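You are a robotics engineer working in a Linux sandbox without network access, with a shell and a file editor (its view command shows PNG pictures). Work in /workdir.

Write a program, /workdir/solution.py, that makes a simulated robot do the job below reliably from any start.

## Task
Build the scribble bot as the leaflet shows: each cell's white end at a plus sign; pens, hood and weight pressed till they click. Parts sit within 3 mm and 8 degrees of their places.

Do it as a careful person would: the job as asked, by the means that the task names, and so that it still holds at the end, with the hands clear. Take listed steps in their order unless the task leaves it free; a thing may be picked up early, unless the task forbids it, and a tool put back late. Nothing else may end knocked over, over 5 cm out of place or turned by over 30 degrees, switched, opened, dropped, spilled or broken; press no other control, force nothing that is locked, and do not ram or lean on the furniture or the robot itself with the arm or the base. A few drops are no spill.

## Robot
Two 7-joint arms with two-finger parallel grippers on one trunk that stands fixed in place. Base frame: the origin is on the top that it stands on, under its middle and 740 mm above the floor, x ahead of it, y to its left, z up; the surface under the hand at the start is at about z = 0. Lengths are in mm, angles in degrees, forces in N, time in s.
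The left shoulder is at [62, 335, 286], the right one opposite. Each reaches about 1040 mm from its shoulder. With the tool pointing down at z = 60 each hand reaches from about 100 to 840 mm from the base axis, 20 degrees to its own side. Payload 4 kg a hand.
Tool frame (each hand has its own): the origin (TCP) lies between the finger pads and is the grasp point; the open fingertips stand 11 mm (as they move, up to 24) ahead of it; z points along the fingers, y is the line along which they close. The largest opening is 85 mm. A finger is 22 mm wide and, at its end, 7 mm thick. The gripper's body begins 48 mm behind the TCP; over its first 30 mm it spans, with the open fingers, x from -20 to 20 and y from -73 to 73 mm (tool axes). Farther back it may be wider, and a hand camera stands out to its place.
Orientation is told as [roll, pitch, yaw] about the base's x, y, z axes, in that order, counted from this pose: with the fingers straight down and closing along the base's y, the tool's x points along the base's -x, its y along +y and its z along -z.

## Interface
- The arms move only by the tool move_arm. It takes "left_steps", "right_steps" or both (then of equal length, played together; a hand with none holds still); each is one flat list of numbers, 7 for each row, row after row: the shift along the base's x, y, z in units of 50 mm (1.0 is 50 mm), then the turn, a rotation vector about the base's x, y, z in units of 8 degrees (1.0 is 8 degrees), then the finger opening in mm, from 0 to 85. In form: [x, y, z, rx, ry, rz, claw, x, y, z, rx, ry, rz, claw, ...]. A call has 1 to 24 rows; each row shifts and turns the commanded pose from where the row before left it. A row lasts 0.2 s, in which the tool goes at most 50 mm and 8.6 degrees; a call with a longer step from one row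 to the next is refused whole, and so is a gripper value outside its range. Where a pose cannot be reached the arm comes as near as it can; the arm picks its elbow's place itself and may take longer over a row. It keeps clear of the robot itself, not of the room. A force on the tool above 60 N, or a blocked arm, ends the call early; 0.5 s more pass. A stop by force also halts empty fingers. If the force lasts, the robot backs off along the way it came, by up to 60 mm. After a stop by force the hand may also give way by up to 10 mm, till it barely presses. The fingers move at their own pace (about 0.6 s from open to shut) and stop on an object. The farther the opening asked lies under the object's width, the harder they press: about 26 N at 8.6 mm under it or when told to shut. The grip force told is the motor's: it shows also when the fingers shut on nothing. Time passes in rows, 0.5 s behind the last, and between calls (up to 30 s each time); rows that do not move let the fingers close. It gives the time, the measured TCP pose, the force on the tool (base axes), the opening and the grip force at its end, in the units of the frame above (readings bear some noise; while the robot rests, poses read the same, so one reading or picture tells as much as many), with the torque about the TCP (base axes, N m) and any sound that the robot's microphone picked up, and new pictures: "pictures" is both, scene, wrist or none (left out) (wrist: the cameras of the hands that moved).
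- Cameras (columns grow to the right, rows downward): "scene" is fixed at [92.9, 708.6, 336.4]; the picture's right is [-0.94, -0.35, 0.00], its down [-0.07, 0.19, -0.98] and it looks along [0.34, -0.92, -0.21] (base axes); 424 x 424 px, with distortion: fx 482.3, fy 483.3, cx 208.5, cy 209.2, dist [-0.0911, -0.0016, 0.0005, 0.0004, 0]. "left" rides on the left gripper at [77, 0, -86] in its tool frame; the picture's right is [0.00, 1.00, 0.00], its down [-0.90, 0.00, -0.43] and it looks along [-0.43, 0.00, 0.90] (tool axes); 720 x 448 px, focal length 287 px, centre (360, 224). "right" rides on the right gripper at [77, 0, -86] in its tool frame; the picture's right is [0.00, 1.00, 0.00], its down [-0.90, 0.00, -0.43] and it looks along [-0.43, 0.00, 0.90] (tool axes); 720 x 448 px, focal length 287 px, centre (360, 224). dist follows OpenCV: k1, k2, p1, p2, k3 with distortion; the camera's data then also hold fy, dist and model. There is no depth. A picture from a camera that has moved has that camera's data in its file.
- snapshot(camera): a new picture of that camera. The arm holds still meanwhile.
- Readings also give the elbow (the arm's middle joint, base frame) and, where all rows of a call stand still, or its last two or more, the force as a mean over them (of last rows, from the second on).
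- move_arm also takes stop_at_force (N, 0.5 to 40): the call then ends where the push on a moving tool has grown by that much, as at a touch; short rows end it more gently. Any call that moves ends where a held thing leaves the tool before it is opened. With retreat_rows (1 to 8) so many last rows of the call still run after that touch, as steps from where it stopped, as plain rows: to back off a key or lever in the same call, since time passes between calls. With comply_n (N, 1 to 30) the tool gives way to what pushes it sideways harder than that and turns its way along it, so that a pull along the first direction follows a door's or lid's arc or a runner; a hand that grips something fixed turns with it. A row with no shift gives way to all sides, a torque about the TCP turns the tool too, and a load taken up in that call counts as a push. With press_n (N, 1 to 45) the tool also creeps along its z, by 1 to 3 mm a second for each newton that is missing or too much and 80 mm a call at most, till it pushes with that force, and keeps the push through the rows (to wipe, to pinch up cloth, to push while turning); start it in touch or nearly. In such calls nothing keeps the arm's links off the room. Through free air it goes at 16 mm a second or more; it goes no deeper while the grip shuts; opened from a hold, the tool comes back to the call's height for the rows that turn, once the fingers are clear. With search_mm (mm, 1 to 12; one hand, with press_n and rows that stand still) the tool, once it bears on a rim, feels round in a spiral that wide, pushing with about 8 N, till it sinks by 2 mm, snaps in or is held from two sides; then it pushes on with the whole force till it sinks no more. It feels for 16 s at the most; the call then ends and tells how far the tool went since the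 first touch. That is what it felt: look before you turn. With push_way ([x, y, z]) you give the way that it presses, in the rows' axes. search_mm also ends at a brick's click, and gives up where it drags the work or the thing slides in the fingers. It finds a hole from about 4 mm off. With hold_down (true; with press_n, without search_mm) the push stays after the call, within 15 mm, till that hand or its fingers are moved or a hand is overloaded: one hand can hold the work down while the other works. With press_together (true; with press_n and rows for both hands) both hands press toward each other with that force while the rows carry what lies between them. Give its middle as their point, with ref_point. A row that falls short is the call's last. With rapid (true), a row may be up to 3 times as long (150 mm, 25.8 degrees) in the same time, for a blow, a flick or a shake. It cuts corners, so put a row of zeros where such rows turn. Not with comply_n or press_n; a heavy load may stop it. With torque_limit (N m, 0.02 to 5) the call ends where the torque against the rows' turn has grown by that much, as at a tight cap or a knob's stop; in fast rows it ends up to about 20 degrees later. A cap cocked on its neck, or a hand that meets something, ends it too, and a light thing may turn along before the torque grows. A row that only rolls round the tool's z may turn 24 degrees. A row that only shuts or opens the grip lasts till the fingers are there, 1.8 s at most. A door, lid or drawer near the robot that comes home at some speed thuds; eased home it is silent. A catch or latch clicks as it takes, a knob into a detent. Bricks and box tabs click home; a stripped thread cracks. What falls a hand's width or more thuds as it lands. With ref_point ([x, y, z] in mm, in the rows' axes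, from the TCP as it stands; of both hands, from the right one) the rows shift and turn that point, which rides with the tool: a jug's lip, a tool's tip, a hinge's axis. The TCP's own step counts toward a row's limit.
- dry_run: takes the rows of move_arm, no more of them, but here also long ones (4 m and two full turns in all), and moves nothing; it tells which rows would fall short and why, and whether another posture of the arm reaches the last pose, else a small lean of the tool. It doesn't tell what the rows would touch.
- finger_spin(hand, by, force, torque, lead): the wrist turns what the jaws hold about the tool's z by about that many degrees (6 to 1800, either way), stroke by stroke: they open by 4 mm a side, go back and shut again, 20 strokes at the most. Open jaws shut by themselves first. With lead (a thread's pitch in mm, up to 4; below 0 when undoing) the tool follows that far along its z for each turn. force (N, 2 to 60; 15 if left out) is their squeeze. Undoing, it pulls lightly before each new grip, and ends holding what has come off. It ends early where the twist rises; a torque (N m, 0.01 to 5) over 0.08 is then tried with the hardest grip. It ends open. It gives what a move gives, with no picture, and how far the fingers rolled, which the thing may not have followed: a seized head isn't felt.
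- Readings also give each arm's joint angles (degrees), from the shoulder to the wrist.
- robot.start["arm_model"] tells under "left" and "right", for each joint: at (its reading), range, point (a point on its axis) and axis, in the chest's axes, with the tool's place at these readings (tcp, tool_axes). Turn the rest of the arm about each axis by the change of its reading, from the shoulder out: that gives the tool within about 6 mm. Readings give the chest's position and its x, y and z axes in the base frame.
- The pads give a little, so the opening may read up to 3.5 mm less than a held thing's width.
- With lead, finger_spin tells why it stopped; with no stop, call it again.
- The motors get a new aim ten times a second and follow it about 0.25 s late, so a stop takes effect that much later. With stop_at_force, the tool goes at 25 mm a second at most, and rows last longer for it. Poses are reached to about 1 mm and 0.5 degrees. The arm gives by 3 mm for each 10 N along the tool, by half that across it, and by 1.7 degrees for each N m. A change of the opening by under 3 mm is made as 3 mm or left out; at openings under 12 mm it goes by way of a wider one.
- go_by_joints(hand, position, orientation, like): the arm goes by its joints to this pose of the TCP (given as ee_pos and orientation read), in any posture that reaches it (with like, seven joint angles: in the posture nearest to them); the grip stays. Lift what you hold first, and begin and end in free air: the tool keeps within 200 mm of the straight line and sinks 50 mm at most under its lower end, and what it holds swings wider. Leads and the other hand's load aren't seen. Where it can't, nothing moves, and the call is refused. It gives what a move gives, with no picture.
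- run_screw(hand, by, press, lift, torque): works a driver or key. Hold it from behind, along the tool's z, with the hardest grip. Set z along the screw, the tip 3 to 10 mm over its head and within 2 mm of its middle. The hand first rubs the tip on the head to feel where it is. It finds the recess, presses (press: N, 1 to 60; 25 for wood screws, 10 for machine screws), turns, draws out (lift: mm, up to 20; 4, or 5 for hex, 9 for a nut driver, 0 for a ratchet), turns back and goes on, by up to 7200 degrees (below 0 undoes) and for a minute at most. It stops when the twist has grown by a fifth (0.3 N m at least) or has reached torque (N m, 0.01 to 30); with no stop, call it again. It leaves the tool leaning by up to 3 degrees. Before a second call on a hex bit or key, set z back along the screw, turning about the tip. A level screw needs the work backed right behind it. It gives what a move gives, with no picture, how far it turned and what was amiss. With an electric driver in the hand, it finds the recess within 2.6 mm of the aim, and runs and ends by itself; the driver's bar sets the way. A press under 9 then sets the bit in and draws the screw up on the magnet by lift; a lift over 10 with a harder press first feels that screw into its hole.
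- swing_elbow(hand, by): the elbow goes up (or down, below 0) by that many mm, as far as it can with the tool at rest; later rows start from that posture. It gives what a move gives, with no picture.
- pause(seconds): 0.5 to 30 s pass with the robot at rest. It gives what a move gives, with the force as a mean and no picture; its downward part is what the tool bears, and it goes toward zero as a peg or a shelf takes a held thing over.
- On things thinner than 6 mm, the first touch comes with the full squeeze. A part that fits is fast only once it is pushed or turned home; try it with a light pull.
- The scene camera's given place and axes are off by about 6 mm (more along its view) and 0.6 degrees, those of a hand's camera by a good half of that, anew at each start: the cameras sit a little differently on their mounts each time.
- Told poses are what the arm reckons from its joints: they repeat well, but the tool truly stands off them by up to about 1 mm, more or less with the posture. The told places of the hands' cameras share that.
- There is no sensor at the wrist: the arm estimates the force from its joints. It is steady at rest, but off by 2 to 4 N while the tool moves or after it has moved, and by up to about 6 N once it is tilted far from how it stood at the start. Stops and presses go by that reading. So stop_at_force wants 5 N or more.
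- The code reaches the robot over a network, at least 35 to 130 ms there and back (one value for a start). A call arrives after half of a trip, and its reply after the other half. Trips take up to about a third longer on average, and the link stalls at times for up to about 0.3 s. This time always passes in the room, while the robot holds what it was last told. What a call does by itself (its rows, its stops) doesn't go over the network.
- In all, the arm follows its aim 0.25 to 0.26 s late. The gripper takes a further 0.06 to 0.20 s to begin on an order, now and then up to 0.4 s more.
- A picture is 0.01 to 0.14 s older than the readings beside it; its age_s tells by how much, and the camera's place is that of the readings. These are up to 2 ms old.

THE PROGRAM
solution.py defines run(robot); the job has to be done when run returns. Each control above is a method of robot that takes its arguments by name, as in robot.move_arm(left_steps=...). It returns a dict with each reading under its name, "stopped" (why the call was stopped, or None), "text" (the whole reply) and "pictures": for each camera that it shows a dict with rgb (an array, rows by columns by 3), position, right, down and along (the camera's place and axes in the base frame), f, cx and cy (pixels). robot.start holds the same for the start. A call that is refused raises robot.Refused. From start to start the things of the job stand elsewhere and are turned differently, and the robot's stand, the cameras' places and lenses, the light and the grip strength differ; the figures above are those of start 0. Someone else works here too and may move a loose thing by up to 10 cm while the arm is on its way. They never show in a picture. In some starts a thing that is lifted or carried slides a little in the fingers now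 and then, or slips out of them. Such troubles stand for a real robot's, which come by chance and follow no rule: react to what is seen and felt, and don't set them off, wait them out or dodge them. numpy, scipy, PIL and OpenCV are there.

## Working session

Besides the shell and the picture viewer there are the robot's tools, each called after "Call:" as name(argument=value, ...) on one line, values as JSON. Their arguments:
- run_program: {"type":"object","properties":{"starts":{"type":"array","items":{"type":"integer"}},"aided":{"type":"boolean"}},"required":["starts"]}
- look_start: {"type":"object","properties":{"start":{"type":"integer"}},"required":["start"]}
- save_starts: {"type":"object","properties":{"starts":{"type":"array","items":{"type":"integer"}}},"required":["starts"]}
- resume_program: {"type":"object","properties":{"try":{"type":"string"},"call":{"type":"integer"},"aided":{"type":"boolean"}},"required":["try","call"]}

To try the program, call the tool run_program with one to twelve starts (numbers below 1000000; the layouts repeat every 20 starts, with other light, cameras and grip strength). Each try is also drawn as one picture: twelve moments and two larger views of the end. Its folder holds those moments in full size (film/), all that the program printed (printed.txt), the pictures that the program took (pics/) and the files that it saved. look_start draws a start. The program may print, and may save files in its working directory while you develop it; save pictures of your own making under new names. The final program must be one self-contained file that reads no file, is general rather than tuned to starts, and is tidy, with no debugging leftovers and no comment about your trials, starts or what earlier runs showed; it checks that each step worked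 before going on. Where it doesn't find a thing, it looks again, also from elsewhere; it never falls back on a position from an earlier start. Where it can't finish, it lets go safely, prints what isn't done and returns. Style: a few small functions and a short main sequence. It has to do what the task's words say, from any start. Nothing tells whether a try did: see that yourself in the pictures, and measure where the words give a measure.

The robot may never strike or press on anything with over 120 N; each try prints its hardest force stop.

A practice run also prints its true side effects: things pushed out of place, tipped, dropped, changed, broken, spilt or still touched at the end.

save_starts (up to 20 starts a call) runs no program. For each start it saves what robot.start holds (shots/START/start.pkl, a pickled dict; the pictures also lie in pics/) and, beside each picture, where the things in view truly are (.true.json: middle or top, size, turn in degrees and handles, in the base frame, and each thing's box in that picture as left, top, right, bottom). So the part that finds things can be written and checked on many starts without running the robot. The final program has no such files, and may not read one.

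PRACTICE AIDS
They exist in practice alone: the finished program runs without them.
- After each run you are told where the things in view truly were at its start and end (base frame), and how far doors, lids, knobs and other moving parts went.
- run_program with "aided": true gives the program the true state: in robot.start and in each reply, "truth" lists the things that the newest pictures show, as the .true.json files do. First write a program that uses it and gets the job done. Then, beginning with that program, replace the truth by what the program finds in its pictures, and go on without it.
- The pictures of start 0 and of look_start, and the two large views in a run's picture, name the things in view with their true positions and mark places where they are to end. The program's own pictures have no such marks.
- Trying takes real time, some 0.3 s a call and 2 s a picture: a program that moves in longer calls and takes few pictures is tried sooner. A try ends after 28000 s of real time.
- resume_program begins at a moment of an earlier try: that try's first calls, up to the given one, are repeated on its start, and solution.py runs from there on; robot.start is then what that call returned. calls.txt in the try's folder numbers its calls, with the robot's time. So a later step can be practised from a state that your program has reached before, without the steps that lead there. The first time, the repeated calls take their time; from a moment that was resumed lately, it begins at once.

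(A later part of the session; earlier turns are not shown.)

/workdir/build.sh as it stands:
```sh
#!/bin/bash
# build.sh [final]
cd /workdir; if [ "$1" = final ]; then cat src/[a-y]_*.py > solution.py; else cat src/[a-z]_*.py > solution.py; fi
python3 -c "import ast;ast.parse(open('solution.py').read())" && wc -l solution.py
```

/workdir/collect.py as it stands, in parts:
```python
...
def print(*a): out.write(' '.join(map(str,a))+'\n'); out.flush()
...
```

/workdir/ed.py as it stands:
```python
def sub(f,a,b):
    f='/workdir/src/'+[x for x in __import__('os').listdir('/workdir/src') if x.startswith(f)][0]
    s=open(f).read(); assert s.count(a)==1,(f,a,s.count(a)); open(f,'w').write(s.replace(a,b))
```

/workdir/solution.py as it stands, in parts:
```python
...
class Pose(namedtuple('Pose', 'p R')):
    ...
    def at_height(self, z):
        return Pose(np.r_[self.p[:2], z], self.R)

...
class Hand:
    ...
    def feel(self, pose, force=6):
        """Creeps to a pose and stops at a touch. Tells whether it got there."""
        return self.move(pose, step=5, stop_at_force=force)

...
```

View /workdir/runs/026_start107/film.png

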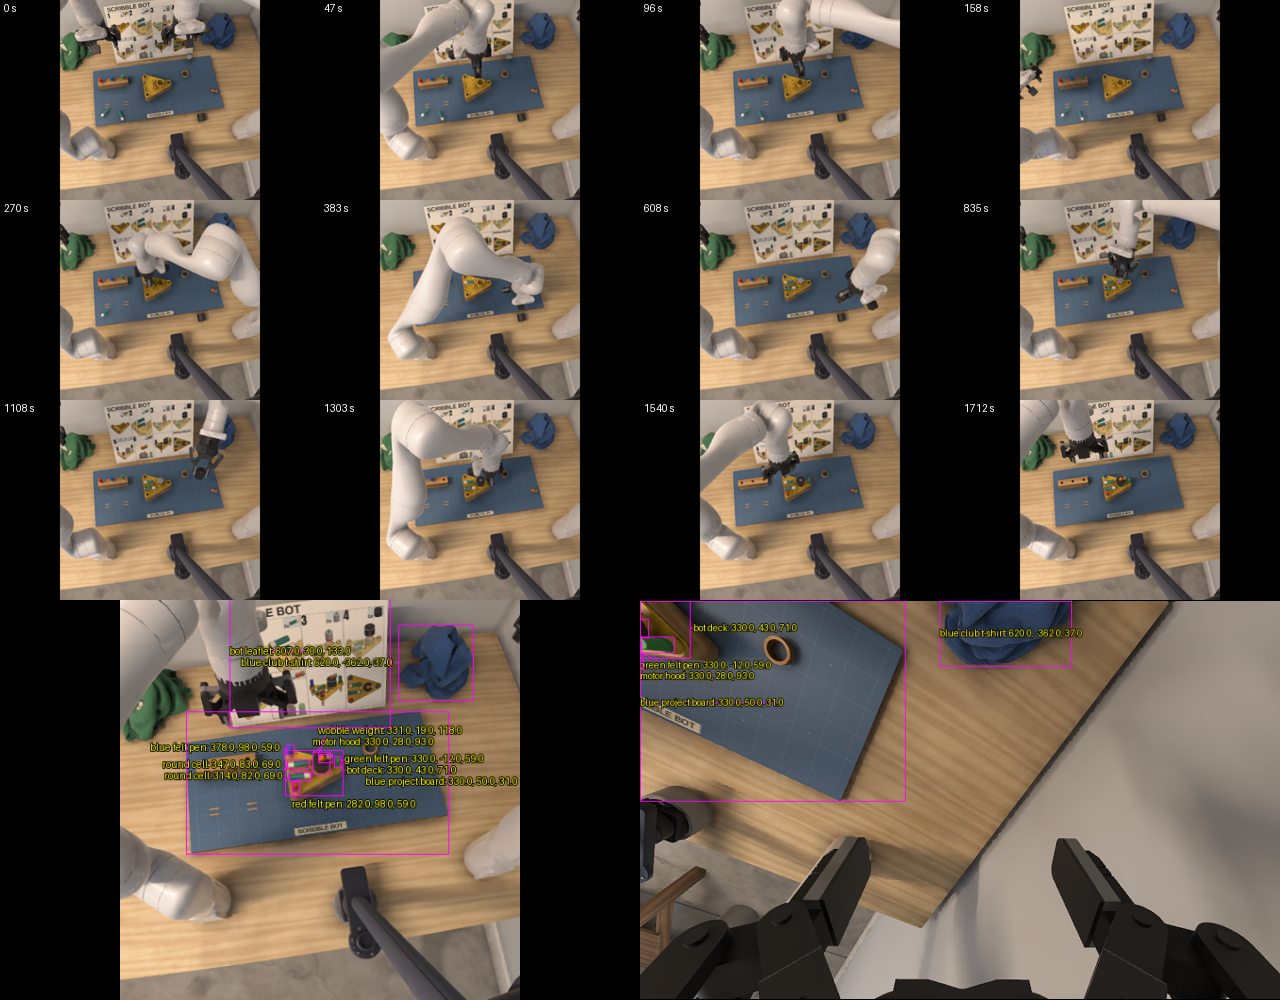

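```bash
cd /workdir; cp solution.py solution_026.py; ls runs/026_start107 runs/026_start107/film; ls runs/026_start107/pics | wc -l; sed -n '100,112p' runs/026_start107/calls.txt | cut -c1-260
```

```text
runs/026_start107:
calls.txt
film
film.png
pics
printed.txt
solution.py

runs/026_start107/film:
00_0s.png
01_47s.png
02_96s.png
03_158s.png
04_270s.png
05_383s.png
06_608s.png
07_835s.png
08_1108s.png
09_1303s.png
10_1540s.png
11_1712s.png
252
100 197.9 s go_by_joints
101 198.0 s dry_run
102 199.4 s move_arm
103 200.5 s pause
104 200.6 s snapshot
105 202.2 s move_arm
106 205.8 s go_by_joints
107 205.8 s dry_run
108 207.3 s move_arm
109 208.4 s pause
110 208.5 s snapshot
111 210.1 s move_arm
112 222.8 s go_by_joints
```

```bash
cd /workdir && python3 - <<'E'
from ed import sub
sub('h',"""            hand.feel(hand.aim.at_height(0))
        part.pose""","""            hand.feel(hand.aim.at_height(0))
        elif not placed:
            print(f'The {part.name} slipped from the fingers.')
        part.pose""")
E
./build.sh final; python3 -c "import solution"; sed -n '/^def deliver/,/^def shown/p' solution.py
```

```text
1249 solution.py
def deliver(bench, grip, goal):
    """Puts a held part into its seat, or else down on the board, and notes where it should now be."""
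    hand, part, placed = grip.hand, grip.part, False
    try:
        for attempt in range(1, 6):
            if goal and carry(bench, grip, grip.tool(goal.pose)):
                placed = insert(bench, grip, goal) if goal.is_seat else set_down(bench, grip, goal)
            if placed or not grip.firm():
                break
            _, goal = plan(bench, part, attempt, grip, to_seat=attempt < 4)
    finally:
        if not placed and grip.firm():
            hand.feel(hand.aim.at_height(0))
        elif not placed:
            print(f'The {part.name} slipped from the fingers.')
        part.pose = grip.pose() if placed else grip.pose().at_height(30)
        let_go(grip, NARROW if placed and goal.is_seat else WIDE)


def shown_in_seat(bench, part, views):
```

Call:
run_program(starts=[112,113,114,115,116,117,118,119,227,230,231,222])

```text
start 112: the program ran to its end; ended at 1366 s after 758 calls; force stops 0; side effects: none; picture: runs/027_start112/film.png
truly, at the start (base frame, mm): round cell middle [212.0, 196.0, 19.0], turned -85.0 degrees; round cell middle [225.0, 60.0, 19.0], turned 115.0 degrees; shaker motor middle [409.0, -130.0, 41.0], turned 78.0 degrees; red felt pen middle [385.0, 265.0, 57.0], turned -90.0 degrees; blue felt pen middle [385.0, 210.0, 57.0], turned -90.0 degrees; green felt pen middle [385.0, 155.0, 57.0], turned -90.0 degrees; motor hood middle [257.0, -73.0, 29.0], turned 42.0 degrees; wobble weight middle [233.0, -281.0, 18.0], turned 3.0 degrees; green club t-shirt middle [619.0, 410.0, 35.0], its own corners (two of the hem, then the upper outer ends) [[538.0, 415.0, 2.0], [614.0, 433.0, 1.0], [635.0, 312.0, 1.0], [558.0, 483.0, 3.0]], the middle of its top edge [711.0, 358.0, 2.0], 17% lying open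; bot deck middle [330.0, -7.0, 71.0], turned -90.0 degrees; bot leaflet middle [608.0, -14.0, 133.0], turned -92.0 degrees; blue project board middle [330.0, 0.0, 31.0], turned -90.0 degrees; blue club t-shirt middle [620.0, -412.0, 37.0], its own corners (two of the hem, then the upper outer ends) [[632.0, -480.0, 2.0], [602.0, -435.0, 2.0], [610.0, -302.0, 1.0], [683.0, -426.0, 5.0]], the middle of its top edge [627.0, -375.0, 56.0], 17% lying open
truly, at the end (base frame, mm): round cell middle [314.0, 32.0, 69.0], turned -90.0 degrees; round cell middle [346.0, 32.0, 69.0], turned 91.0 degrees; red felt pen middle [282.0, 48.0, 59.0], turned -120.0 degrees; blue felt pen middle [378.0, 48.0, 59.0], turned -29.0 degrees; green felt pen middle [330.0, -62.0, 59.0], turned -164.0 degrees; motor hood middle [330.0, -22.0, 93.0], turned 28.0 degrees; wobble weight middle [330.0, -31.0, 118.0], turned -90.0 degrees; bot deck middle [330.0, -7.0, 71.0], turned -90.0 degrees; blue project board middle [330.0, 0.0, 31.0], turned -90.0 degrees; green club t-shirt middle [619.0, 410.0, 35.0], its own corners (two of the hem, then the upper outer ends) [[538.0, 415.0, 2.0], [614.0, 433.0, 1.0], [635.0, 312.0, 1.0], [558.0, 483.0, 3.0]], the middle of its top edge [711.0, 358.0, 2.0], 17% lying open; bot leaflet middle [608.0, -14.0, 133.0], turned -92.0 degrees
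The weight slipped from the fingers.
The weight slipped from the fingers.
The scribble bot is built.

start 113: the program ran to its end; ended at 1028 s after 603 calls; force stops 0; side effects: none; picture: runs/027_start113/film.png
truly, at the start (base frame, mm): round cell middle [415.0, 317.0, 19.0], turned -127.0 degrees; round cell middle [229.0, 235.0, 19.0], turned 29.0 degrees; shaker motor middle [452.0, 90.0, 41.0], turned -42.0 degrees; red felt pen middle [385.0, 265.0, 57.0], turned -90.0 degrees; blue felt pen middle [385.0, 210.0, 57.0], turned -90.0 degrees; green felt pen middle [385.0, 155.0, 57.0], turned -90.0 degrees; motor hood middle [287.0, -269.0, 29.0], turned -76.0 degrees; wobble weight middle [409.0, -254.0, 18.0], turned 36.0 degrees; bot deck middle [330.0, -7.0, 71.0], turned -90.0 degrees; blue project board middle [330.0, 0.0, 31.0], turned -90.0 degrees; bot leaflet middle [599.0, -5.0, 133.0], turned -89.0 degrees
truly, at the end (base frame, mm): round cell middle [346.0, 32.0, 69.0], turned 90.0 degrees; round cell middle [314.0, 32.0, 69.0], turned -90.0 degrees; shaker motor middle [331.0, -22.0, 91.0], turned -18.0 degrees; red felt pen middle [282.0, 48.0, 59.0], turned -15.0 degrees; blue felt pen middle [378.0, 48.0, 59.0], turned -60.0 degrees; green felt pen middle [330.0, -62.0, 59.0], turned -60.0 degrees; motor hood middle [330.0, -22.0, 93.0], turned 119.0 degrees; wobble weight middle [331.0, -31.0, 118.0], turned -89.0 degrees; bot deck middle [330.0, -7.0, 71.0], turned -90.0 degrees; blue project board middle [330.0, 0.0, 31.0], turned -90.0 degrees; green club t-shirt middle [619.0, 410.0, 35.0], its own corners (two of the hem, then the upper outer ends) [[538.0, 415.0, 2.0], [614.0, 433.0, 1.0],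 [635.0, 312.0, 1.0], [558.0, 483.0, 3.0]], the middle of its top edge [711.0, 358.0, 2.0], 17% lying open; bot leaflet middle [599.0, -5.0, 133.0], turned -89.0 degrees
The scribble bot is built.

start 114: the program ran to its end; ended at 1493 s after 807 calls; force stops 0; side effects: none; picture: runs/027_start114/film.png
truly, at the start (base frame, mm): round cell middle [373.0, 220.0, 19.0], turned -109.0 degrees; round cell middle [309.0, 197.0, 19.0], turned -86.0 degrees; shaker motor middle [260.0, -186.0, 41.0], turned 62.0 degrees; red felt pen middle [335.0, 215.0, 57.0], turned -90.0 degrees; blue felt pen middle [335.0, 160.0, 57.0], turned -90.0 degrees; green felt pen middle [335.0, 105.0, 57.0], turned -90.0 degrees; motor hood middle [150.0, -267.0, 29.0], turned 82.0 degrees; wobble weight middle [205.0, -2.0, 18.0], turned 119.0 degrees; green club t-shirt middle [569.0, 360.0, 35.0], its own corners (two of the hem, then the upper outer ends) [[488.0, 365.0, 2.0], [564.0, 383.0, 1.0], [585.0, 262.0, 1.0], [508.0, 433.0, 3.0]], the middle of its top edge [660.0, 308.0, 2.0], 17% lying open; bot leaflet middle [550.0, -56.0, 133.0], turned -90.0 degrees; blue club t-shirt middle [570.0, -462.0, 37.0], its own corners (two of the hem, then the upper outer ends) [[583.0, -529.0, 2.0], [552.0, -485.0, 2.0], [561.0, -352.0, 1.0], [634.0, -476.0, 5.0]], the middle of its top edge [577.0, -425.0, 56.0], 17% lying open; bot deck middle [280.0, -57.0, 71.0], turned -90.0 degrees; blue project board middle [280.0, -50.0, 31.0], turned -90.0 degrees
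truly, at the end (base frame, mm): round cell middle [264.0, -18.0, 69.0], turned -90.0 degrees; round cell middle [295.0, -18.0, 69.0], turned 90.0 degrees; red felt pen middle [232.0, -2.0, 59.0], turned -89.0 degrees; blue felt pen middle [328.0, -2.0, 59.0], turned 44.0 degrees; green felt pen middle [280.0, -112.0, 59.0], turned -60.0 degrees; motor hood middle [280.0, -72.0, 93.0], turned 53.0 degrees; wobble weight middle [280.0, -81.0, 118.0], turned -90.0 degrees; bot deck middle [280.0, -57.0, 71.0], turned -90.0 degrees; green club t-shirt middle [569.0, 360.0, 35.0], its own corners (two of the hem, then the upper outer ends) [[488.0, 365.0, 2.0], [564.0, 383.0, 1.0], [585.0, 262.0, 1.0], [508.0, 433.0, 3.0]], the middle of its top edge [660.0, 308.0, 2.0], 17% lying open; blue project board middle [280.0, -50.0, 31.0], turned -90.0 degrees; bot leaflet middle [550.0, -56.0, 133.0], turned -90.0 degrees
The scribble bot is built.

start 115: the program ran to its end; ended at 1407 s after 762 calls; force stops 0; side effects: none; picture: runs/027_start115/film.png
truly, at the start (base frame, mm): round cell middle [92.0, 41.0, 7.0], turned -57.0 degrees; round cell middle [199.0, 4.0, 19.0], turned 57.0 degrees; shaker motor middle [309.0, -251.0, 41.0], turned 62.0 degrees; red felt pen middle [385.0, 165.0, 57.0], turned -90.0 degrees; blue felt pen middle [385.0, 110.0, 57.0], turned -90.0 degrees; green felt pen middle [385.0, 55.0, 57.0], turned -90.0 degrees; motor hood middle [441.0, -368.0, 29.0], turned 132.0 degrees; wobble weight middle [267.0, -356.0, 18.0], turned 55.0 degrees; bot leaflet middle [594.0, -49.0, 133.0], turned -90.0 degrees; bot deck middle [330.0, -107.0, 71.0], turned -90.0 degrees; blue project board middle [330.0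, -100.0, 31.0], turned -90.0 degrees; green club t-shirt middle [619.0, 310.0, 35.0], its own corners (two of the hem, then the upper outer ends) [[538.0, 315.0, 2.0], [614.0, 333.0, 1.0], [635.0, 212.0, 1.0], [558.0, 383.0, 3.0]], the middle of its top edge [711.0, 258.0, 2.0], 17% lying open
truly, at the end (base frame, mm): round cell middle [314.0, -68.0, 69.0], turned -90.0 degrees; round cell middle [346.0, -68.0, 69.0], turned 90.0 degrees; shaker motor middle [330.0, -121.0, 91.0], turned -154.0 degrees; red felt pen middle [282.0, -51.0, 59.0], turned -90.0 degrees; blue felt pen middle [378.0, -52.0, 59.0], turned -59.0 degrees; green felt pen middle [330.0, -162.0, 59.0], turned -17.0 degrees; motor hood middle [330.0, -122.0, 94.0], turned 171.0 degrees; wobble weight middle [331.0, -130.0, 118.0], turned -85.0 degrees; bot deck middle [330.0, -106.0, 71.0], turned -90.0 degrees; blue project board middle [330.0, -100.0, 31.0], turned -90.0 degrees; bot leaflet middle [594.0, -49.0, 133.0], turned -90.0 degrees; green club t-shirt middle [619.0, 310.0, 35.0], its own corners (two of the hem, then the upper outer ends) [[538.0, 315.0, 2.0], [614.0, 333.0, 1.0], [635.0, 212.0, 1.0], [558.0, 383.0, 3.0]], the middle of its top edge [711.0, 258.0, 2.0], 17% lying open
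Not done: weight

start 116: the program ran to its end; ended at 1305 s after 734 calls; force stops 0; side effects: none; picture: runs/027_start116/film.png
truly, at the start (base frame, mm): round cell middle [225.0, 305.0, 19.0], turned -90.0 degrees; round cell middle [162.0, 289.0, 19.0], turned -125.0 degrees; shaker motor middle [269.0, 162.0, 41.0], turned 77.0 degrees; red felt pen middle [335.0, 315.0, 57.0], turned -90.0 degrees; blue felt pen middle [335.0, 260.0, 57.0], turned -90.0 degrees; green felt pen middle [335.0, 205.0, 57.0], turned -90.0 degrees; motor hood middle [364.0, -286.0, 23.0], turned -53.0 degrees; wobble weight middle [195.0, 28.0, 18.0], turned 120.0 degrees; bot deck middle [280.0, 43.0, 71.0], turned -90.0 degrees; bot leaflet middle [555.0, 83.0, 133.0], turned -93.0 degrees; blue project board middle [280.0, 50.0, 31.0], turned -90.0 degrees; green club t-shirt middle [569.0, 460.0, 35.0], its own corners (two of the hem, then the upper outer ends) [[488.0, 465.0, 2.0], [564.0, 483.0, 1.0], [585.0, 362.0, 1.0], [508.0, 533.0, 3.0]], the middle of its top edge [661.0, 408.0, 2.0], 17% lying open
truly, at the end (base frame, mm): round cell middle [265.0, 82.0, 69.0], turned -91.0 degrees; round cell middle [296.0, 82.0, 69.0], turned 90.0 degrees; shaker motor middle [280.0, 28.0, 91.0], turned 52.0 degrees; red felt pen middle [232.0, 98.0, 59.0], turned 75.0 degrees; blue felt pen middle [328.0, 98.0, 59.0], turned 121.0 degrees; green felt pen middle [280.0, -12.0, 59.0], turned 13.0 degrees; motor hood middle [280.0, 28.0, 93.0], turned -52.0 degrees; wobble weight middle [281.0, 18.0, 118.0], turned -89.0 degrees; bot deck middle [280.0, 43.0, 71.0], turned -90.0 degrees; blue club t-shirt middle [570.0, -362.0, 37.0], its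 own corners (two of the hem, then the upper outer ends) [[582.0, -430.0, 2.0], [552.0, -385.0, 2.0], [560.0, -252.0, 1.0], [633.0, -376.0, 5.0]], the middle of its top edge [577.0, -325.0, 56.0], 17% lying open; blue project board middle [280.0, 50.0, 31.0], turned -90.0 degrees; bot leaflet middle [555.0, 83.0, 133.0], turned -93.0 degrees
The scribble bot is built.

start 117: the program ran to its end; ended at 1356 s after 751 calls; force stops 0; side effects: none; picture: runs/027_start117/film.png
truly, at the start (base frame, mm): round cell middle [196.0, 214.0, 19.0], turned 111.0 degrees; round cell middle [187.0, 131.0, 19.0], turned 178.0 degrees; shaker motor middle [382.0, 53.0, 41.0], turned 42.0 degrees; red felt pen middle [335.0, 215.0, 57.0], turned -90.0 degrees; blue felt pen middle [335.0, 160.0, 57.0], turned -90.0 degrees; green felt pen middle [335.0, 105.0, 57.0], turned -90.0 degrees; motor hood middle [185.0, -222.0, 29.0], turned 18.0 degrees; wobble weight middle [446.0, -297.0, 7.0], turned 93.0 degrees; bot leaflet middle [550.0, -50.0, 133.0], turned -90.0 degrees; bot deck middle [280.0, -57.0, 71.0], turned -90.0 degrees; blue project board middle [280.0, -50.0, 31.0], turned -90.0 degrees; blue club t-shirt middle [570.0, -462.0, 37.0], its own corners (two of the hem, then the upper outer ends) [[583.0, -529.0, 2.0], [552.0, -485.0, 2.0], [561.0, -352.0, 1.0], [634.0, -476.0, 5.0]], the middle of its top edge [577.0, -425.0, 56.0], 17% lying open
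truly, at the end (base frame, mm): round cell middle [265.0, -18.0, 69.0], turned -90.0 degrees; round cell middle [297.0, -18.0, 69.0], turned 90.0 degrees; shaker motor middle [281.0, -72.0, 91.0], turned -150.0 degrees; red felt pen middle [232.0, -2.0, 59.0], turned -76.0 degrees; blue felt pen middle [328.0, -2.0, 59.0], turned 148.0 degrees; green felt pen middle [281.0, -112.0, 59.0], turned -75.0 degrees; motor hood middle [280.0, -72.0, 93.0], turned 127.0 degrees; wobble weight middle [281.0, -81.0, 118.0], turned -90.0 degrees; bot deck middle [280.0, -57.0, 71.0], turned -90.0 degrees; green club t-shirt middle [569.0, 360.0, 35.0], its own corners (two of the hem, then the upper outer ends) [[488.0, 365.0, 2.0], [564.0, 383.0, 1.0], [585.0, 262.0, 1.0], [508.0, 433.0, 3.0]], the middle of its top edge [660.0, 308.0, 2.0], 17% lying open; blue project board middle [280.0, -50.0, 31.0], turned -90.0 degrees; bot leaflet middle [550.0, -50.0, 133.0], turned -90.0 degrees
The scribble bot is built.

start 118: the program ran to its end; ended at 1259 s after 710 calls; force stops 0; side effects: none; picture: runs/027_start118/film.png
truly, at the start (base frame, mm): round cell middle [204.0, 179.0, 19.0], turned -23.0 degrees; round cell middle [187.0, 108.0, 19.0], turned 31.0 degrees; shaker motor middle [445.0, 48.0, 41.0], turned 129.0 degrees; red felt pen middle [385.0, 265.0, 57.0], turned -90.0 degrees; blue felt pen middle [385.0, 210.0, 57.0], turned -90.0 degrees; green felt pen middle [385.0, 155.0, 57.0], turned -90.0 degrees; motor hood middle [381.0, -313.0, 29.0], turned -168.0 degrees; wobble weight middle [220.0, -225.0, 18.0], turned 83.0 degrees; bot deck middle [330.0, -7.0, 71.0], turned -90.0 degrees; blue project board middle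 [330.0, 0.0, 31.0], turned -90.0 degrees; bot leaflet middle [609.0, -71.0, 133.0], turned -89.0 degrees; green club t-shirt middle [619.0, 410.0, 35.0], its own corners (two of the hem, then the upper outer ends) [[538.0, 415.0, 2.0], [614.0, 433.0, 1.0], [635.0, 312.0, 1.0], [558.0, 483.0, 3.0]], the middle of its top edge [711.0, 358.0, 2.0], 17% lying open
truly, at the end (base frame, mm): round cell middle [345.0, 32.0, 69.0], turned 90.0 degrees; round cell middle [314.0, 32.0, 69.0], turned -90.0 degrees; shaker motor middle [330.0, -22.0, 91.0], turned -66.0 degrees; red felt pen middle [282.0, 48.0, 59.0], turned 153.0 degrees; blue felt pen middle [378.0, 48.0, 59.0], turned 72.0 degrees; green felt pen middle [330.0, -62.0, 59.0], turned -82.0 degrees; motor hood middle [330.0, -22.0, 93.0], turned -118.0 degrees; wobble weight middle [330.0, -31.0, 118.0], turned -90.0 degrees; bot deck middle [330.0, -7.0, 71.0], turned -90.0 degrees; blue project board middle [330.0, 0.0, 31.0], turned -90.0 degrees; blue club t-shirt middle [620.0, -412.0, 37.0], its own corners (two of the hem, then the upper outer ends) [[632.0, -480.0, 2.0], [602.0, -435.0, 2.0], [610.0, -302.0, 1.0], [683.0, -426.0, 5.0]], the middle of its top edge [627.0, -375.0, 56.0], 17% lying open; bot leaflet middle [609.0, -71.0, 133.0], turned -89.0 degrees
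The red pen slipped from the fingers.
The scribble bot is built.

start 119: the program ran to its end; ended at 1174 s after 672 calls; force stops 0; side effects: none; picture: runs/027_start119/film.png
truly, at the start (base frame, mm): round cell middle [201.0, 231.0, 19.0], turned 26.0 degrees; round cell middle [241.0, 49.0, 19.0], turned 121.0 degrees; shaker motor middle [430.0, -92.0, 41.0], turned -14.0 degrees; red felt pen middle [385.0, 265.0, 57.0], turned -90.0 degrees; blue felt pen middle [385.0, 210.0, 57.0], turned -90.0 degrees; green felt pen middle [385.0, 155.0, 57.0], turned -90.0 degrees; motor hood middle [256.0, -149.0, 29.0], turned -37.0 degrees; wobble weight middle [308.0, -258.0, 18.0], turned 164.0 degrees; bot deck middle [330.0, -7.0, 71.0], turned -90.0 degrees; bot leaflet middle [611.0, 16.0, 133.0], turned -91.0 degrees; blue project board middle [330.0, 0.0, 31.0], turned -90.0 degrees; green club t-shirt middle [619.0, 410.0, 35.0], its own corners (two of the hem, then the upper outer ends) [[538.0, 415.0, 2.0], [614.0, 433.0, 1.0], [635.0, 312.0, 1.0], [558.0, 483.0, 3.0]], the middle of its top edge [710.0, 358.0, 2.0], 17% lying open; blue club t-shirt middle [620.0, -412.0, 37.0], its own corners (two of the hem, then the upper outer ends) [[632.0, -479.0, 2.0], [602.0, -435.0, 2.0], [611.0, -302.0, 1.0], [684.0, -426.0, 5.0]], the middle of its top edge [627.0, -375.0, 56.0], 17% lying open
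truly, at the end (base frame, mm): round cell middle [314.0, 32.0, 69.0], turned -90.0 degrees; round cell middle [346.0, 32.0, 69.0], turned 90.0 degrees; shaker motor middle [330.0, -22.0, 91.0], turned -155.0 degrees; red felt pen middle [282.0, 48.0, 59.0], turned 89.0 degrees; blue felt pen middle [378.0, 48.0, 59.0], turned -179.0 degrees; green felt pen middle [330.0, -62.0, 59.0], turned 61.0 degrees; motor hood middle [330.0, -22.0, 93.0], turned 144.0 degrees; wobble weight middle [330.0, -31.0, 118.0], turned -90.0 degrees; bot deck middle [330.0, -7.0, 71.0], turned -90.0 degrees; blue project board middle [330.0, 0.0, 31.0], turned -90.0 degrees; green club t-shirt middle [619.0, 410.0, 35.0], its own corners (two of the hem, then the upper outer ends) [[538.0, 415.0, 2.0], [614.0, 433.0, 1.0], [635.0, 312.0, 1.0], [558.0, 483.0, 3.0]], the middle of its top edge [710.0, 358.0, 2.0], 17% lying open; bot leaflet middle [611.0, 16.0, 133.0], turned -91.0 degrees
The scribble bot is built.

start 227: the program ran to its end; ended at 1559 s after 852 calls; force stops 0; side effects: none; picture: runs/027_start227/film.png
truly, at the start (base frame, mm): round cell middle [240.0, 317.0, 19.0], turned 131.0 degrees; round cell middle [212.0, 240.0, 19.0], turned -162.0 degrees; shaker motor middle [464.0, -144.0, 41.0], turned 37.0 degrees; red felt pen middle [385.0, 315.0, 57.0], turned -90.0 degrees; blue felt pen middle [385.0, 260.0, 57.0], turned -90.0 degrees; green felt pen middle [385.0, 205.0, 57.0], turned -90.0 degrees; motor hood middle [145.0, -145.0, 20.0], turned -90.0 degrees; wobble weight middle [270.0, -239.0, 18.0], turned -117.0 degrees; bot deck middle [330.0, 43.0, 71.0], turned -90.0 degrees; blue project board middle [330.0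, 50.0, 31.0], turned -90.0 degrees; bot leaflet middle [607.0, 30.0, 133.0], turned -90.0 degrees; green club t-shirt middle [619.0, 460.0, 35.0], its own corners (two of the hem, then the upper outer ends) [[538.0, 465.0, 2.0], [614.0, 483.0, 1.0], [635.0, 362.0, 1.0], [558.0, 533.0, 3.0]], the middle of its top edge [711.0, 408.0, 2.0], 17% lying open
truly, at the end (base frame, mm): round cell middle [346.0, 82.0, 69.0], turned 91.0 degrees; round cell middle [314.0, 82.0, 69.0], turned -89.0 degrees; shaker motor middle [331.0, 27.0, 91.0], turned -45.0 degrees; red felt pen middle [282.0, 97.0, 59.0], turned 80.0 degrees; blue felt pen middle [378.0, 98.0, 59.0], turned -150.0 degrees; green felt pen middle [331.0, -12.0, 59.0], turned 145.0 degrees; motor hood middle [331.0, 28.0, 93.0], turned -70.0 degrees; wobble weight middle [331.0, 18.0, 118.0], turned -89.0 degrees; bot deck middle [330.0, 43.0, 71.0], turned -90.0 degrees; blue project board middle [330.0, 50.0, 31.0], turned -90.0 degrees; blue club t-shirt middle [620.0, -362.0, 37.0], its own corners (two of the hem, then the upper outer ends) [[632.0, -430.0, 2.0], [602.0, -385.0, 2.0], [610.0, -252.0, 1.0], [683.0, -376.0, 5.0]], the middle of its top edge [627.0, -325.0, 56.0], 17% lying open; bot leaflet middle [607.0, 30.0, 133.0], turned -90.0 degrees
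The motor slipped from the fingers.
The motor slipped from the fingers.
The scribble bot is built.

start 230: the program ran to its end; ended at 1368 s after 748 calls; force stops 0; side effects: none; picture: runs/027_start230/film.png
truly, at the start (base frame, mm): round cell middle [421.0, 275.0, 19.0], turned 104.0 degrees; round cell middle [257.0, 187.0, 19.0], turned 47.0 degrees; shaker motor middle [427.0, -116.0, 41.0], turned 76.0 degrees; red felt pen middle [385.0, 265.0, 57.0], turned -90.0 degrees; blue felt pen middle [385.0, 210.0, 57.0], turned -90.0 degrees; green felt pen middle [385.0, 155.0, 57.0], turned -90.0 degrees; motor hood middle [339.0, -273.0, 29.0], turned -99.0 degrees; wobble weight middle [164.0, -160.0, 7.0], turned 105.0 degrees; bot deck middle [330.0, -7.0, 71.0], turned -90.0 degrees; bot leaflet middle [604.0, 45.0, 133.0], turned -89.0 degrees; blue project board middle [330.0, 0.0, 31.0], turned -90.0 degrees; green club t-shirt middle [619.0, 410.0, 35.0], its own corners (two of the hem, then the upper outer ends) [[538.0, 415.0, 2.0], [614.0, 433.0, 1.0], [635.0, 312.0, 1.0], [558.0, 483.0, 3.0]], the middle of its top edge [711.0, 358.0, 2.0], 17% lying open
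truly, at the end (base frame, mm): round cell middle [314.0, 32.0, 69.0], turned -91.0 degrees; round cell middle [346.0, 32.0, 69.0], turned 90.0 degrees; shaker motor middle [330.0, -21.0, 91.0], turned 66.0 degrees; red felt pen middle [282.0, 49.0, 59.0], turned 77.0 degrees; blue felt pen middle [378.0, 48.0, 59.0], turned 61.0 degrees; green felt pen middle [329.0, -62.0, 59.0], turned -16.0 degrees; motor hood middle [330.0, -22.0, 93.0], turned -85.0 degrees; wobble weight middle [330.0, -31.0, 118.0], turned -91.0 degrees; bot deck middle [330.0, -7.0, 71.0], turned -90.0 degrees; blue project board middle [330.0, 0.0, 31.0], turned -90.0 degrees; green club t-shirt middle [619.0, 410.0, 35.0], its own corners (two of the hem, then the upper outer ends) [[538.0, 415.0, 2.0], [614.0, 433.0, 1.0], [635.0, 312.0, 1.0], [558.0, 483.0, 3.0]], the middle of its top edge [711.0, 358.0, 2.0], 17% lying open; bot leaflet middle [604.0, 45.0, 133.0], turned -89.0 degrees
The cell slipped from the fingers.
The scribble bot is built.

start 231: the program ran to its end; ended at 1254 s after 720 calls; force stops 0; side effects: none; picture: runs/027_start231/film.png
truly, at the start (base frame, mm): round cell middle [229.0, 169.0, 19.0], turned 39.0 degrees; round cell middle [202.0, 68.0, 19.0], turned 58.0 degrees; shaker motor middle [511.0, -176.0, 14.0], turned 101.0 degrees; red felt pen middle [385.0, 265.0, 57.0], turned -90.0 degrees; blue felt pen middle [385.0, 210.0, 57.0], turned -90.0 degrees; green felt pen middle [385.0, 155.0, 57.0], turned -90.0 degrees; motor hood middle [213.0, -31.0, 29.0], turned 134.0 degrees; wobble weight middle [457.0, -253.0, 18.0], turned -32.0 degrees; bot deck middle [330.0, -7.0, 71.0], turned -90.0 degrees; bot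 leaflet middle [607.0, 61.0, 133.0], turned -87.0 degrees; blue project board middle [330.0, 0.0, 31.0], turned -90.0 degrees; green club t-shirt middle [619.0, 410.0, 35.0], its own corners (two of the hem, then the upper outer ends) [[538.0, 415.0, 2.0], [614.0, 433.0, 1.0], [635.0, 312.0, 1.0], [558.0, 483.0, 3.0]], the middle of its top edge [710.0, 358.0, 2.0], 17% lying open
truly, at the end (base frame, mm): round cell middle [346.0, 32.0, 69.0], turned 90.0 degrees; round cell middle [314.0, 32.0, 69.0], turned -90.0 degrees; shaker motor middle [330.0, -21.0, 91.0], turned -49.0 degrees; red felt pen middle [282.0, 48.0, 59.0], turned -149.0 degrees; blue felt pen middle [378.0, 48.0, 59.0], turned -90.0 degrees; green felt pen middle [330.0, -62.0, 59.0], turned 32.0 degrees; motor hood middle [330.0, -22.0, 93.0], turned 58.0 degrees; wobble weight middle [330.0, -31.0, 118.0], turned -90.0 degrees; bot deck middle [330.0, -7.0, 71.0], turned -90.0 degrees; blue project board middle [330.0, 0.0, 31.0], turned -90.0 degrees; green club t-shirt middle [619.0, 410.0, 35.0], its own corners (two of the hem, then the upper outer ends) [[538.0, 415.0, 2.0], [614.0, 433.0, 1.0], [635.0, 312.0, 1.0], [558.0, 483.0, 3.0]], the middle of its top edge [710.0, 358.0, 2.0], 17% lying open; bot leaflet middle [607.0, 61.0, 133.0], turned -87.0 degrees
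The scribble bot is built.

start 222: the program ran to its end; ended at 1159 s after 672 calls; force stops 0; side effects: none; picture: runs/027_start222/film.png
truly, at the start (base frame, mm): round cell middle [420.0, 232.0, 19.0], turned -75.0 degrees; round cell middle [231.0, 190.0, 19.0], turned 121.0 degrees; shaker motor middle [466.0, -119.0, 41.0], turned -151.0 degrees; red felt pen middle [385.0, 265.0, 57.0], turned -90.0 degrees; blue felt pen middle [385.0, 210.0, 57.0], turned -90.0 degrees; green felt pen middle [385.0, 155.0, 57.0], turned -90.0 degrees; motor hood middle [456.0, -267.0, 29.0], turned -68.0 degrees; wobble weight middle [204.0, -33.0, 18.0], turned 44.0 degrees; bot deck middle [330.0, -7.0, 71.0], turned -90.0 degrees; bot leaflet middle [607.0, -4.0, 133.0], turned -93.0 degrees; green club t-shirt middle [619.0, 410.0, 35.0], its own corners (two of the hem, then the upper outer ends) [[538.0, 415.0, 2.0], [614.0, 433.0, 1.0], [635.0, 312.0, 1.0], [558.0, 483.0, 3.0]], the middle of its top edge [710.0, 358.0, 2.0], 17% lying open; blue project board middle [330.0, 0.0, 31.0], turned -90.0 degrees; blue club t-shirt middle [620.0, -412.0, 37.0], its own corners (two of the hem, then the upper outer ends) [[632.0, -479.0, 2.0], [602.0, -435.0, 2.0], [611.0, -302.0, 1.0], [684.0, -426.0, 5.0]], the middle of its top edge [627.0, -375.0, 56.0], 17% lying open
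truly, at the end (base frame, mm): round cell middle [314.0, 32.0, 69.0], turned -89.0 degrees; round cell middle [346.0, 32.0, 69.0], turned 91.0 degrees; shaker motor middle [331.0, -22.0, 91.0], turned 12.0 degrees; red felt pen middle [282.0, 47.0, 59.0], turned 167.0 degrees; blue felt pen middle [378.0, 48.0, 59.0], turned -78.0 degrees; green felt pen middle [331.0, -62.0, 59.0], turned 31.0 degrees; motor hood middle [331.0, -22.0, 93.0], turned 138.0 degrees; wobble weight middle [331.0, -32.0, 118.0], turned -89.0 degrees; bot deck middle [331.0, -7.0, 71.0], turned -89.0 degrees; blue project board middle [330.0, 0.0, 31.0], turned -90.0 degrees; blue club t-shirt middle [620.0, -412.0, 37.0], its own corners (two of the hem, then the upper outer ends) [[632.0, -479.0, 2.0], [602.0, -435.0, 2.0], [611.0, -302.0, 1.0], [684.0, -426.0, 5.0]], the middle of its top edge [627.0, -375.0, 56.0], 17% lying open; bot leaflet middle [607.0, -4.0, 133.0], turned -93.0 degrees
The motor slipped from the fingers.
The scribble bot is built.
```

```bash
cd /workdir; cp solution.py solution_027.py; ls runs/027_start115/pics | tail -44 | grep png | tr '\n' ' '; awk '{print $1,$2,$4}' runs/027_start115/calls.txt | tail -190 | grep -v "dry_run\|pause" | awk '{printf "%s:%s:%s ", $1,$2,substr($3,1,4)}'; cat mo.py
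```

```text
653_left.png 663_left.png 666_left.png 676_left.png 683_left.png 698_right.png 704_right.png 711_right.png 718_right.png 732_right.png 735_right.png 747_right.png 753_right.png 759_right.png 765_right.png 779_right.png 785_right.png 791_right.png 797_right.png 803_right.png 810_right.png 816_right.png 573:1029.1:move 574:1030.6:go_b 576:1032.5:move 577:1035.2:move 578:1036.6:move 579:1037.8:move 580:1047.8:go_b 582:1049.4:move 584:1050.7:snap 585:1052.3:move 586:1054.0:go_b 588:1055.8:move 590:1057.1:snap 591:1058.7:move 592:1065.5:go_b 594:1067.0:move 596:1068.4:snap 597:1072.1:move 598:1073.5:move 599:1076.4:go_b 601:1077.8:move 603:1079.2:snap 604:1080.0:move 605:1082.3:move 606:1083.6:move 607:1085.1:move 608:1086.8:move 609:1088.4:move 610:1089.7:move 611:1090.6:move 613:1091.9:snap 614:1093.0:move 616:1094.3:snap 617:1095.3:move 618:1098.9:move 619:1100.3:move 620:1101.8:move 621:1103.4:move 622:1110.1:go_b 624:1111.3:move 626:1112.6:snap 627:1113.7:move 628:1123.3:go_b 630:1124.5:move 632:1125.8:snap 633:1127.0:move 634:1128.6:go_b 636:1130.0:move 637:1132.8:move 638:1134.2:move 639:1135.6:move 640:1137.0:move 641:1144.4:go_b 643:1155.3:go_b 645:1156.9:move 647:1158.3:snap 648:1159.8:move 649:1162.9:go_b 651:1164.5:move 653:1165.8:snap 654:1167.3:move 655:1180.0:go_b 657:1181.6:move 659:1182.9:snap 660:1186.3:move 661:1187.9:move 662:1201.9:go_b 664:1203.7:move 666:1205.0:snap 667:1205.9:move 668:1207.9:move 669:1209.0:move 670:1210.7:move 671:1211.6:move 672:1213.2:move 673:1214.9:move 674:1216.7:move 675:1218.5:move 676:1220.2:move 677:1221.3:move 678:1222.1:move 680:1223.4:snap 681:1224.5:move 683:1226.0:snap 684:1227.0:move 685:1228.3:move 686:1229.7:move 687:1247.5:move 688:1249.0:move 689:1250.3:move 690:1255.9:go_b 692:1257.6:move 694:1259.0:snap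 695:1260.1:move 696:1270.0:go_b 698:1271.2:move 700:1272.6:snap 701:1273.8:move 702:1281.2:go_b 704:1282.4:move 706:1283.7:snap 707:1284.9:move 708:1300.0:go_b 710:1301.2:move 712:1302.5:snap 713:1303.7:move 714:1305.0:go_b 716:1306.2:move 717:1308.9:move 718:1310.3:move 719:1312.0:move 720:1313.2:move 721:1317.2:go_b 723:1318.4:move 725:1319.7:snap 726:1320.9:move 727:1333.2:go_b 729:1334.6:move 731:1335.9:snap 732:1337.0:move 733:1342.7:go_b 735:1343.9:move 737:1345.3:snap 738:1346.8:move 739:1358.4:go_b 741:1359.7:move 743:1361.0:snap 744:1362.1:move 745:1372.0:go_b 747:1373.3:move 749:1374.6:snap 750:1375.7:move 751:1383.2:go_b 753:1384.6:move 755:1386.0:snap 756:1387.1:move 757:1402.3:go_b 759:1403.5:move 761:1404.8:snap 762:1406.5:move import sys,cv2,numpy as np
# mo.py out cols scale file[:x0,y0,x1,y1][@r] ...
out,cols,sc=sys.argv[1],int(sys.argv[2]),float(sys.argv[3]); ims=[]
for a in sys.argv[4:]:
    r=a.endswith('@r'); a=a[:-2] if r else a
    f,_,c=a.partition(':'); im=cv2.imread(f)
    if c: x0,y0,x1,y1=map(int,c.split(',')); im=im[y0:y1,x0:x1]
    if r: im=im[::-1,::-1]
    im=cv2.resize(im,None,fx=sc,fy=sc,interpolation=cv2.INTER_CUBIC if sc>1 else cv2.INTER_AREA)
    cv2.putText(im,f.split('/')[-1][:-4],(3,12),0,.45,(0,255,255),1); ims.append(im)
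h=max(i.shape[0] for i in ims); w=max(i.shape[1] for i in ims)
ims=[np.pad(i,((0,h-i.shape[0]),(0,w-i.shape[1]),(0,0))) for i in ims]
while len(ims)%cols: ims.append(ims[0]*0)
cv2.imwrite(out,np.vstack([np.hstack(ims[i:i+cols]) for i in range(0,len(ims),cols)]))
```

View /workdir/runs/027_start115/film.png

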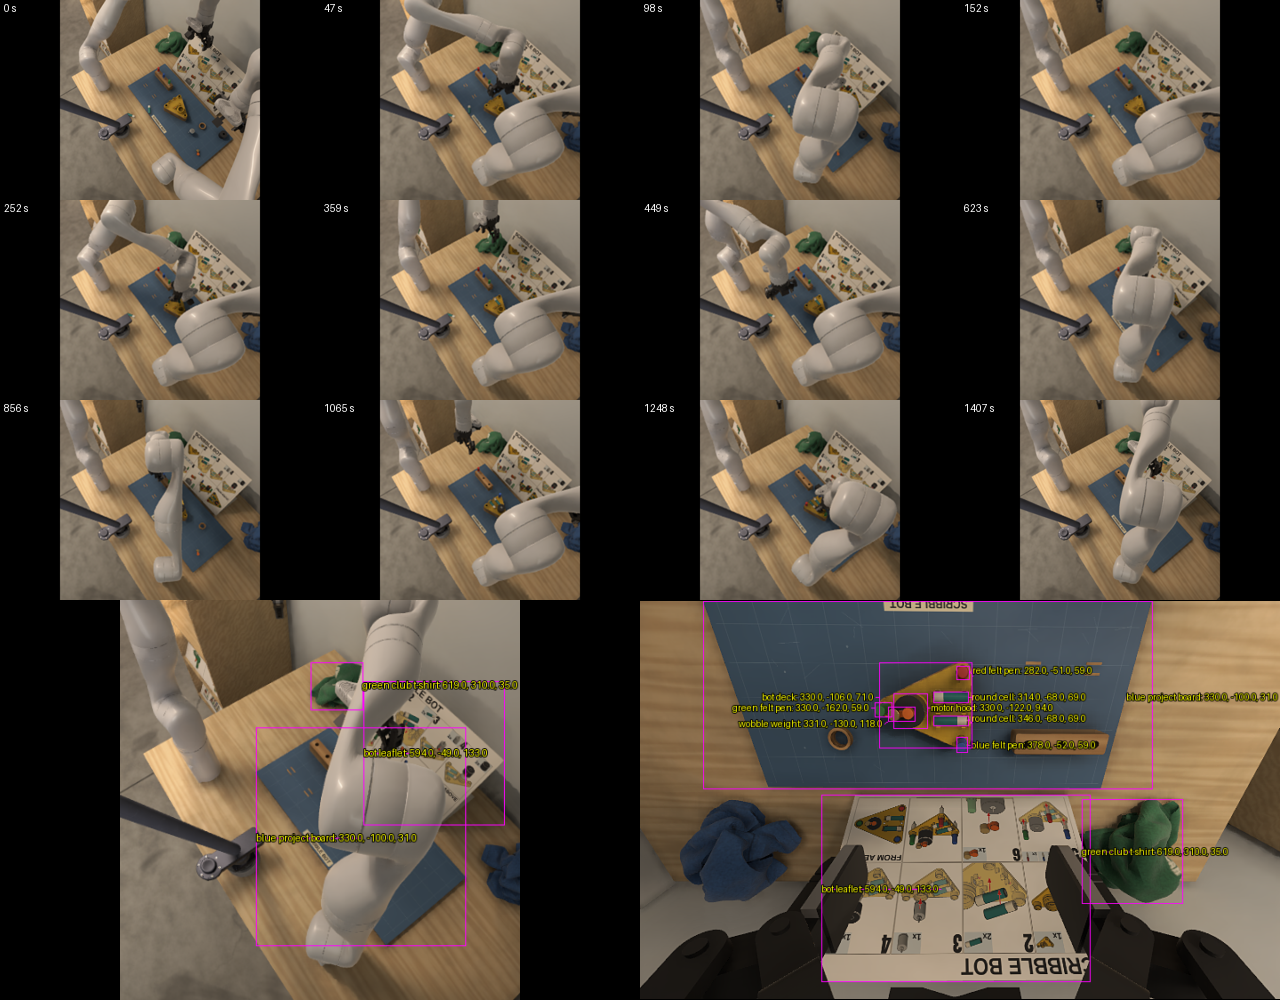

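```bash
cd /workdir && P=runs/027_start115/pics; python3 mo.py v/m.png 3 2.2 $P/718_right.png:260,130,460,330 $P/732_right.png:260,170,460,370 $P/735_right.png:260,170,460,370 $P/747_right.png:260,100,460,300 $P/753_right.png:260,100,460,300 $P/779_right.png:260,100,460,300
```

```text
(no output)
```

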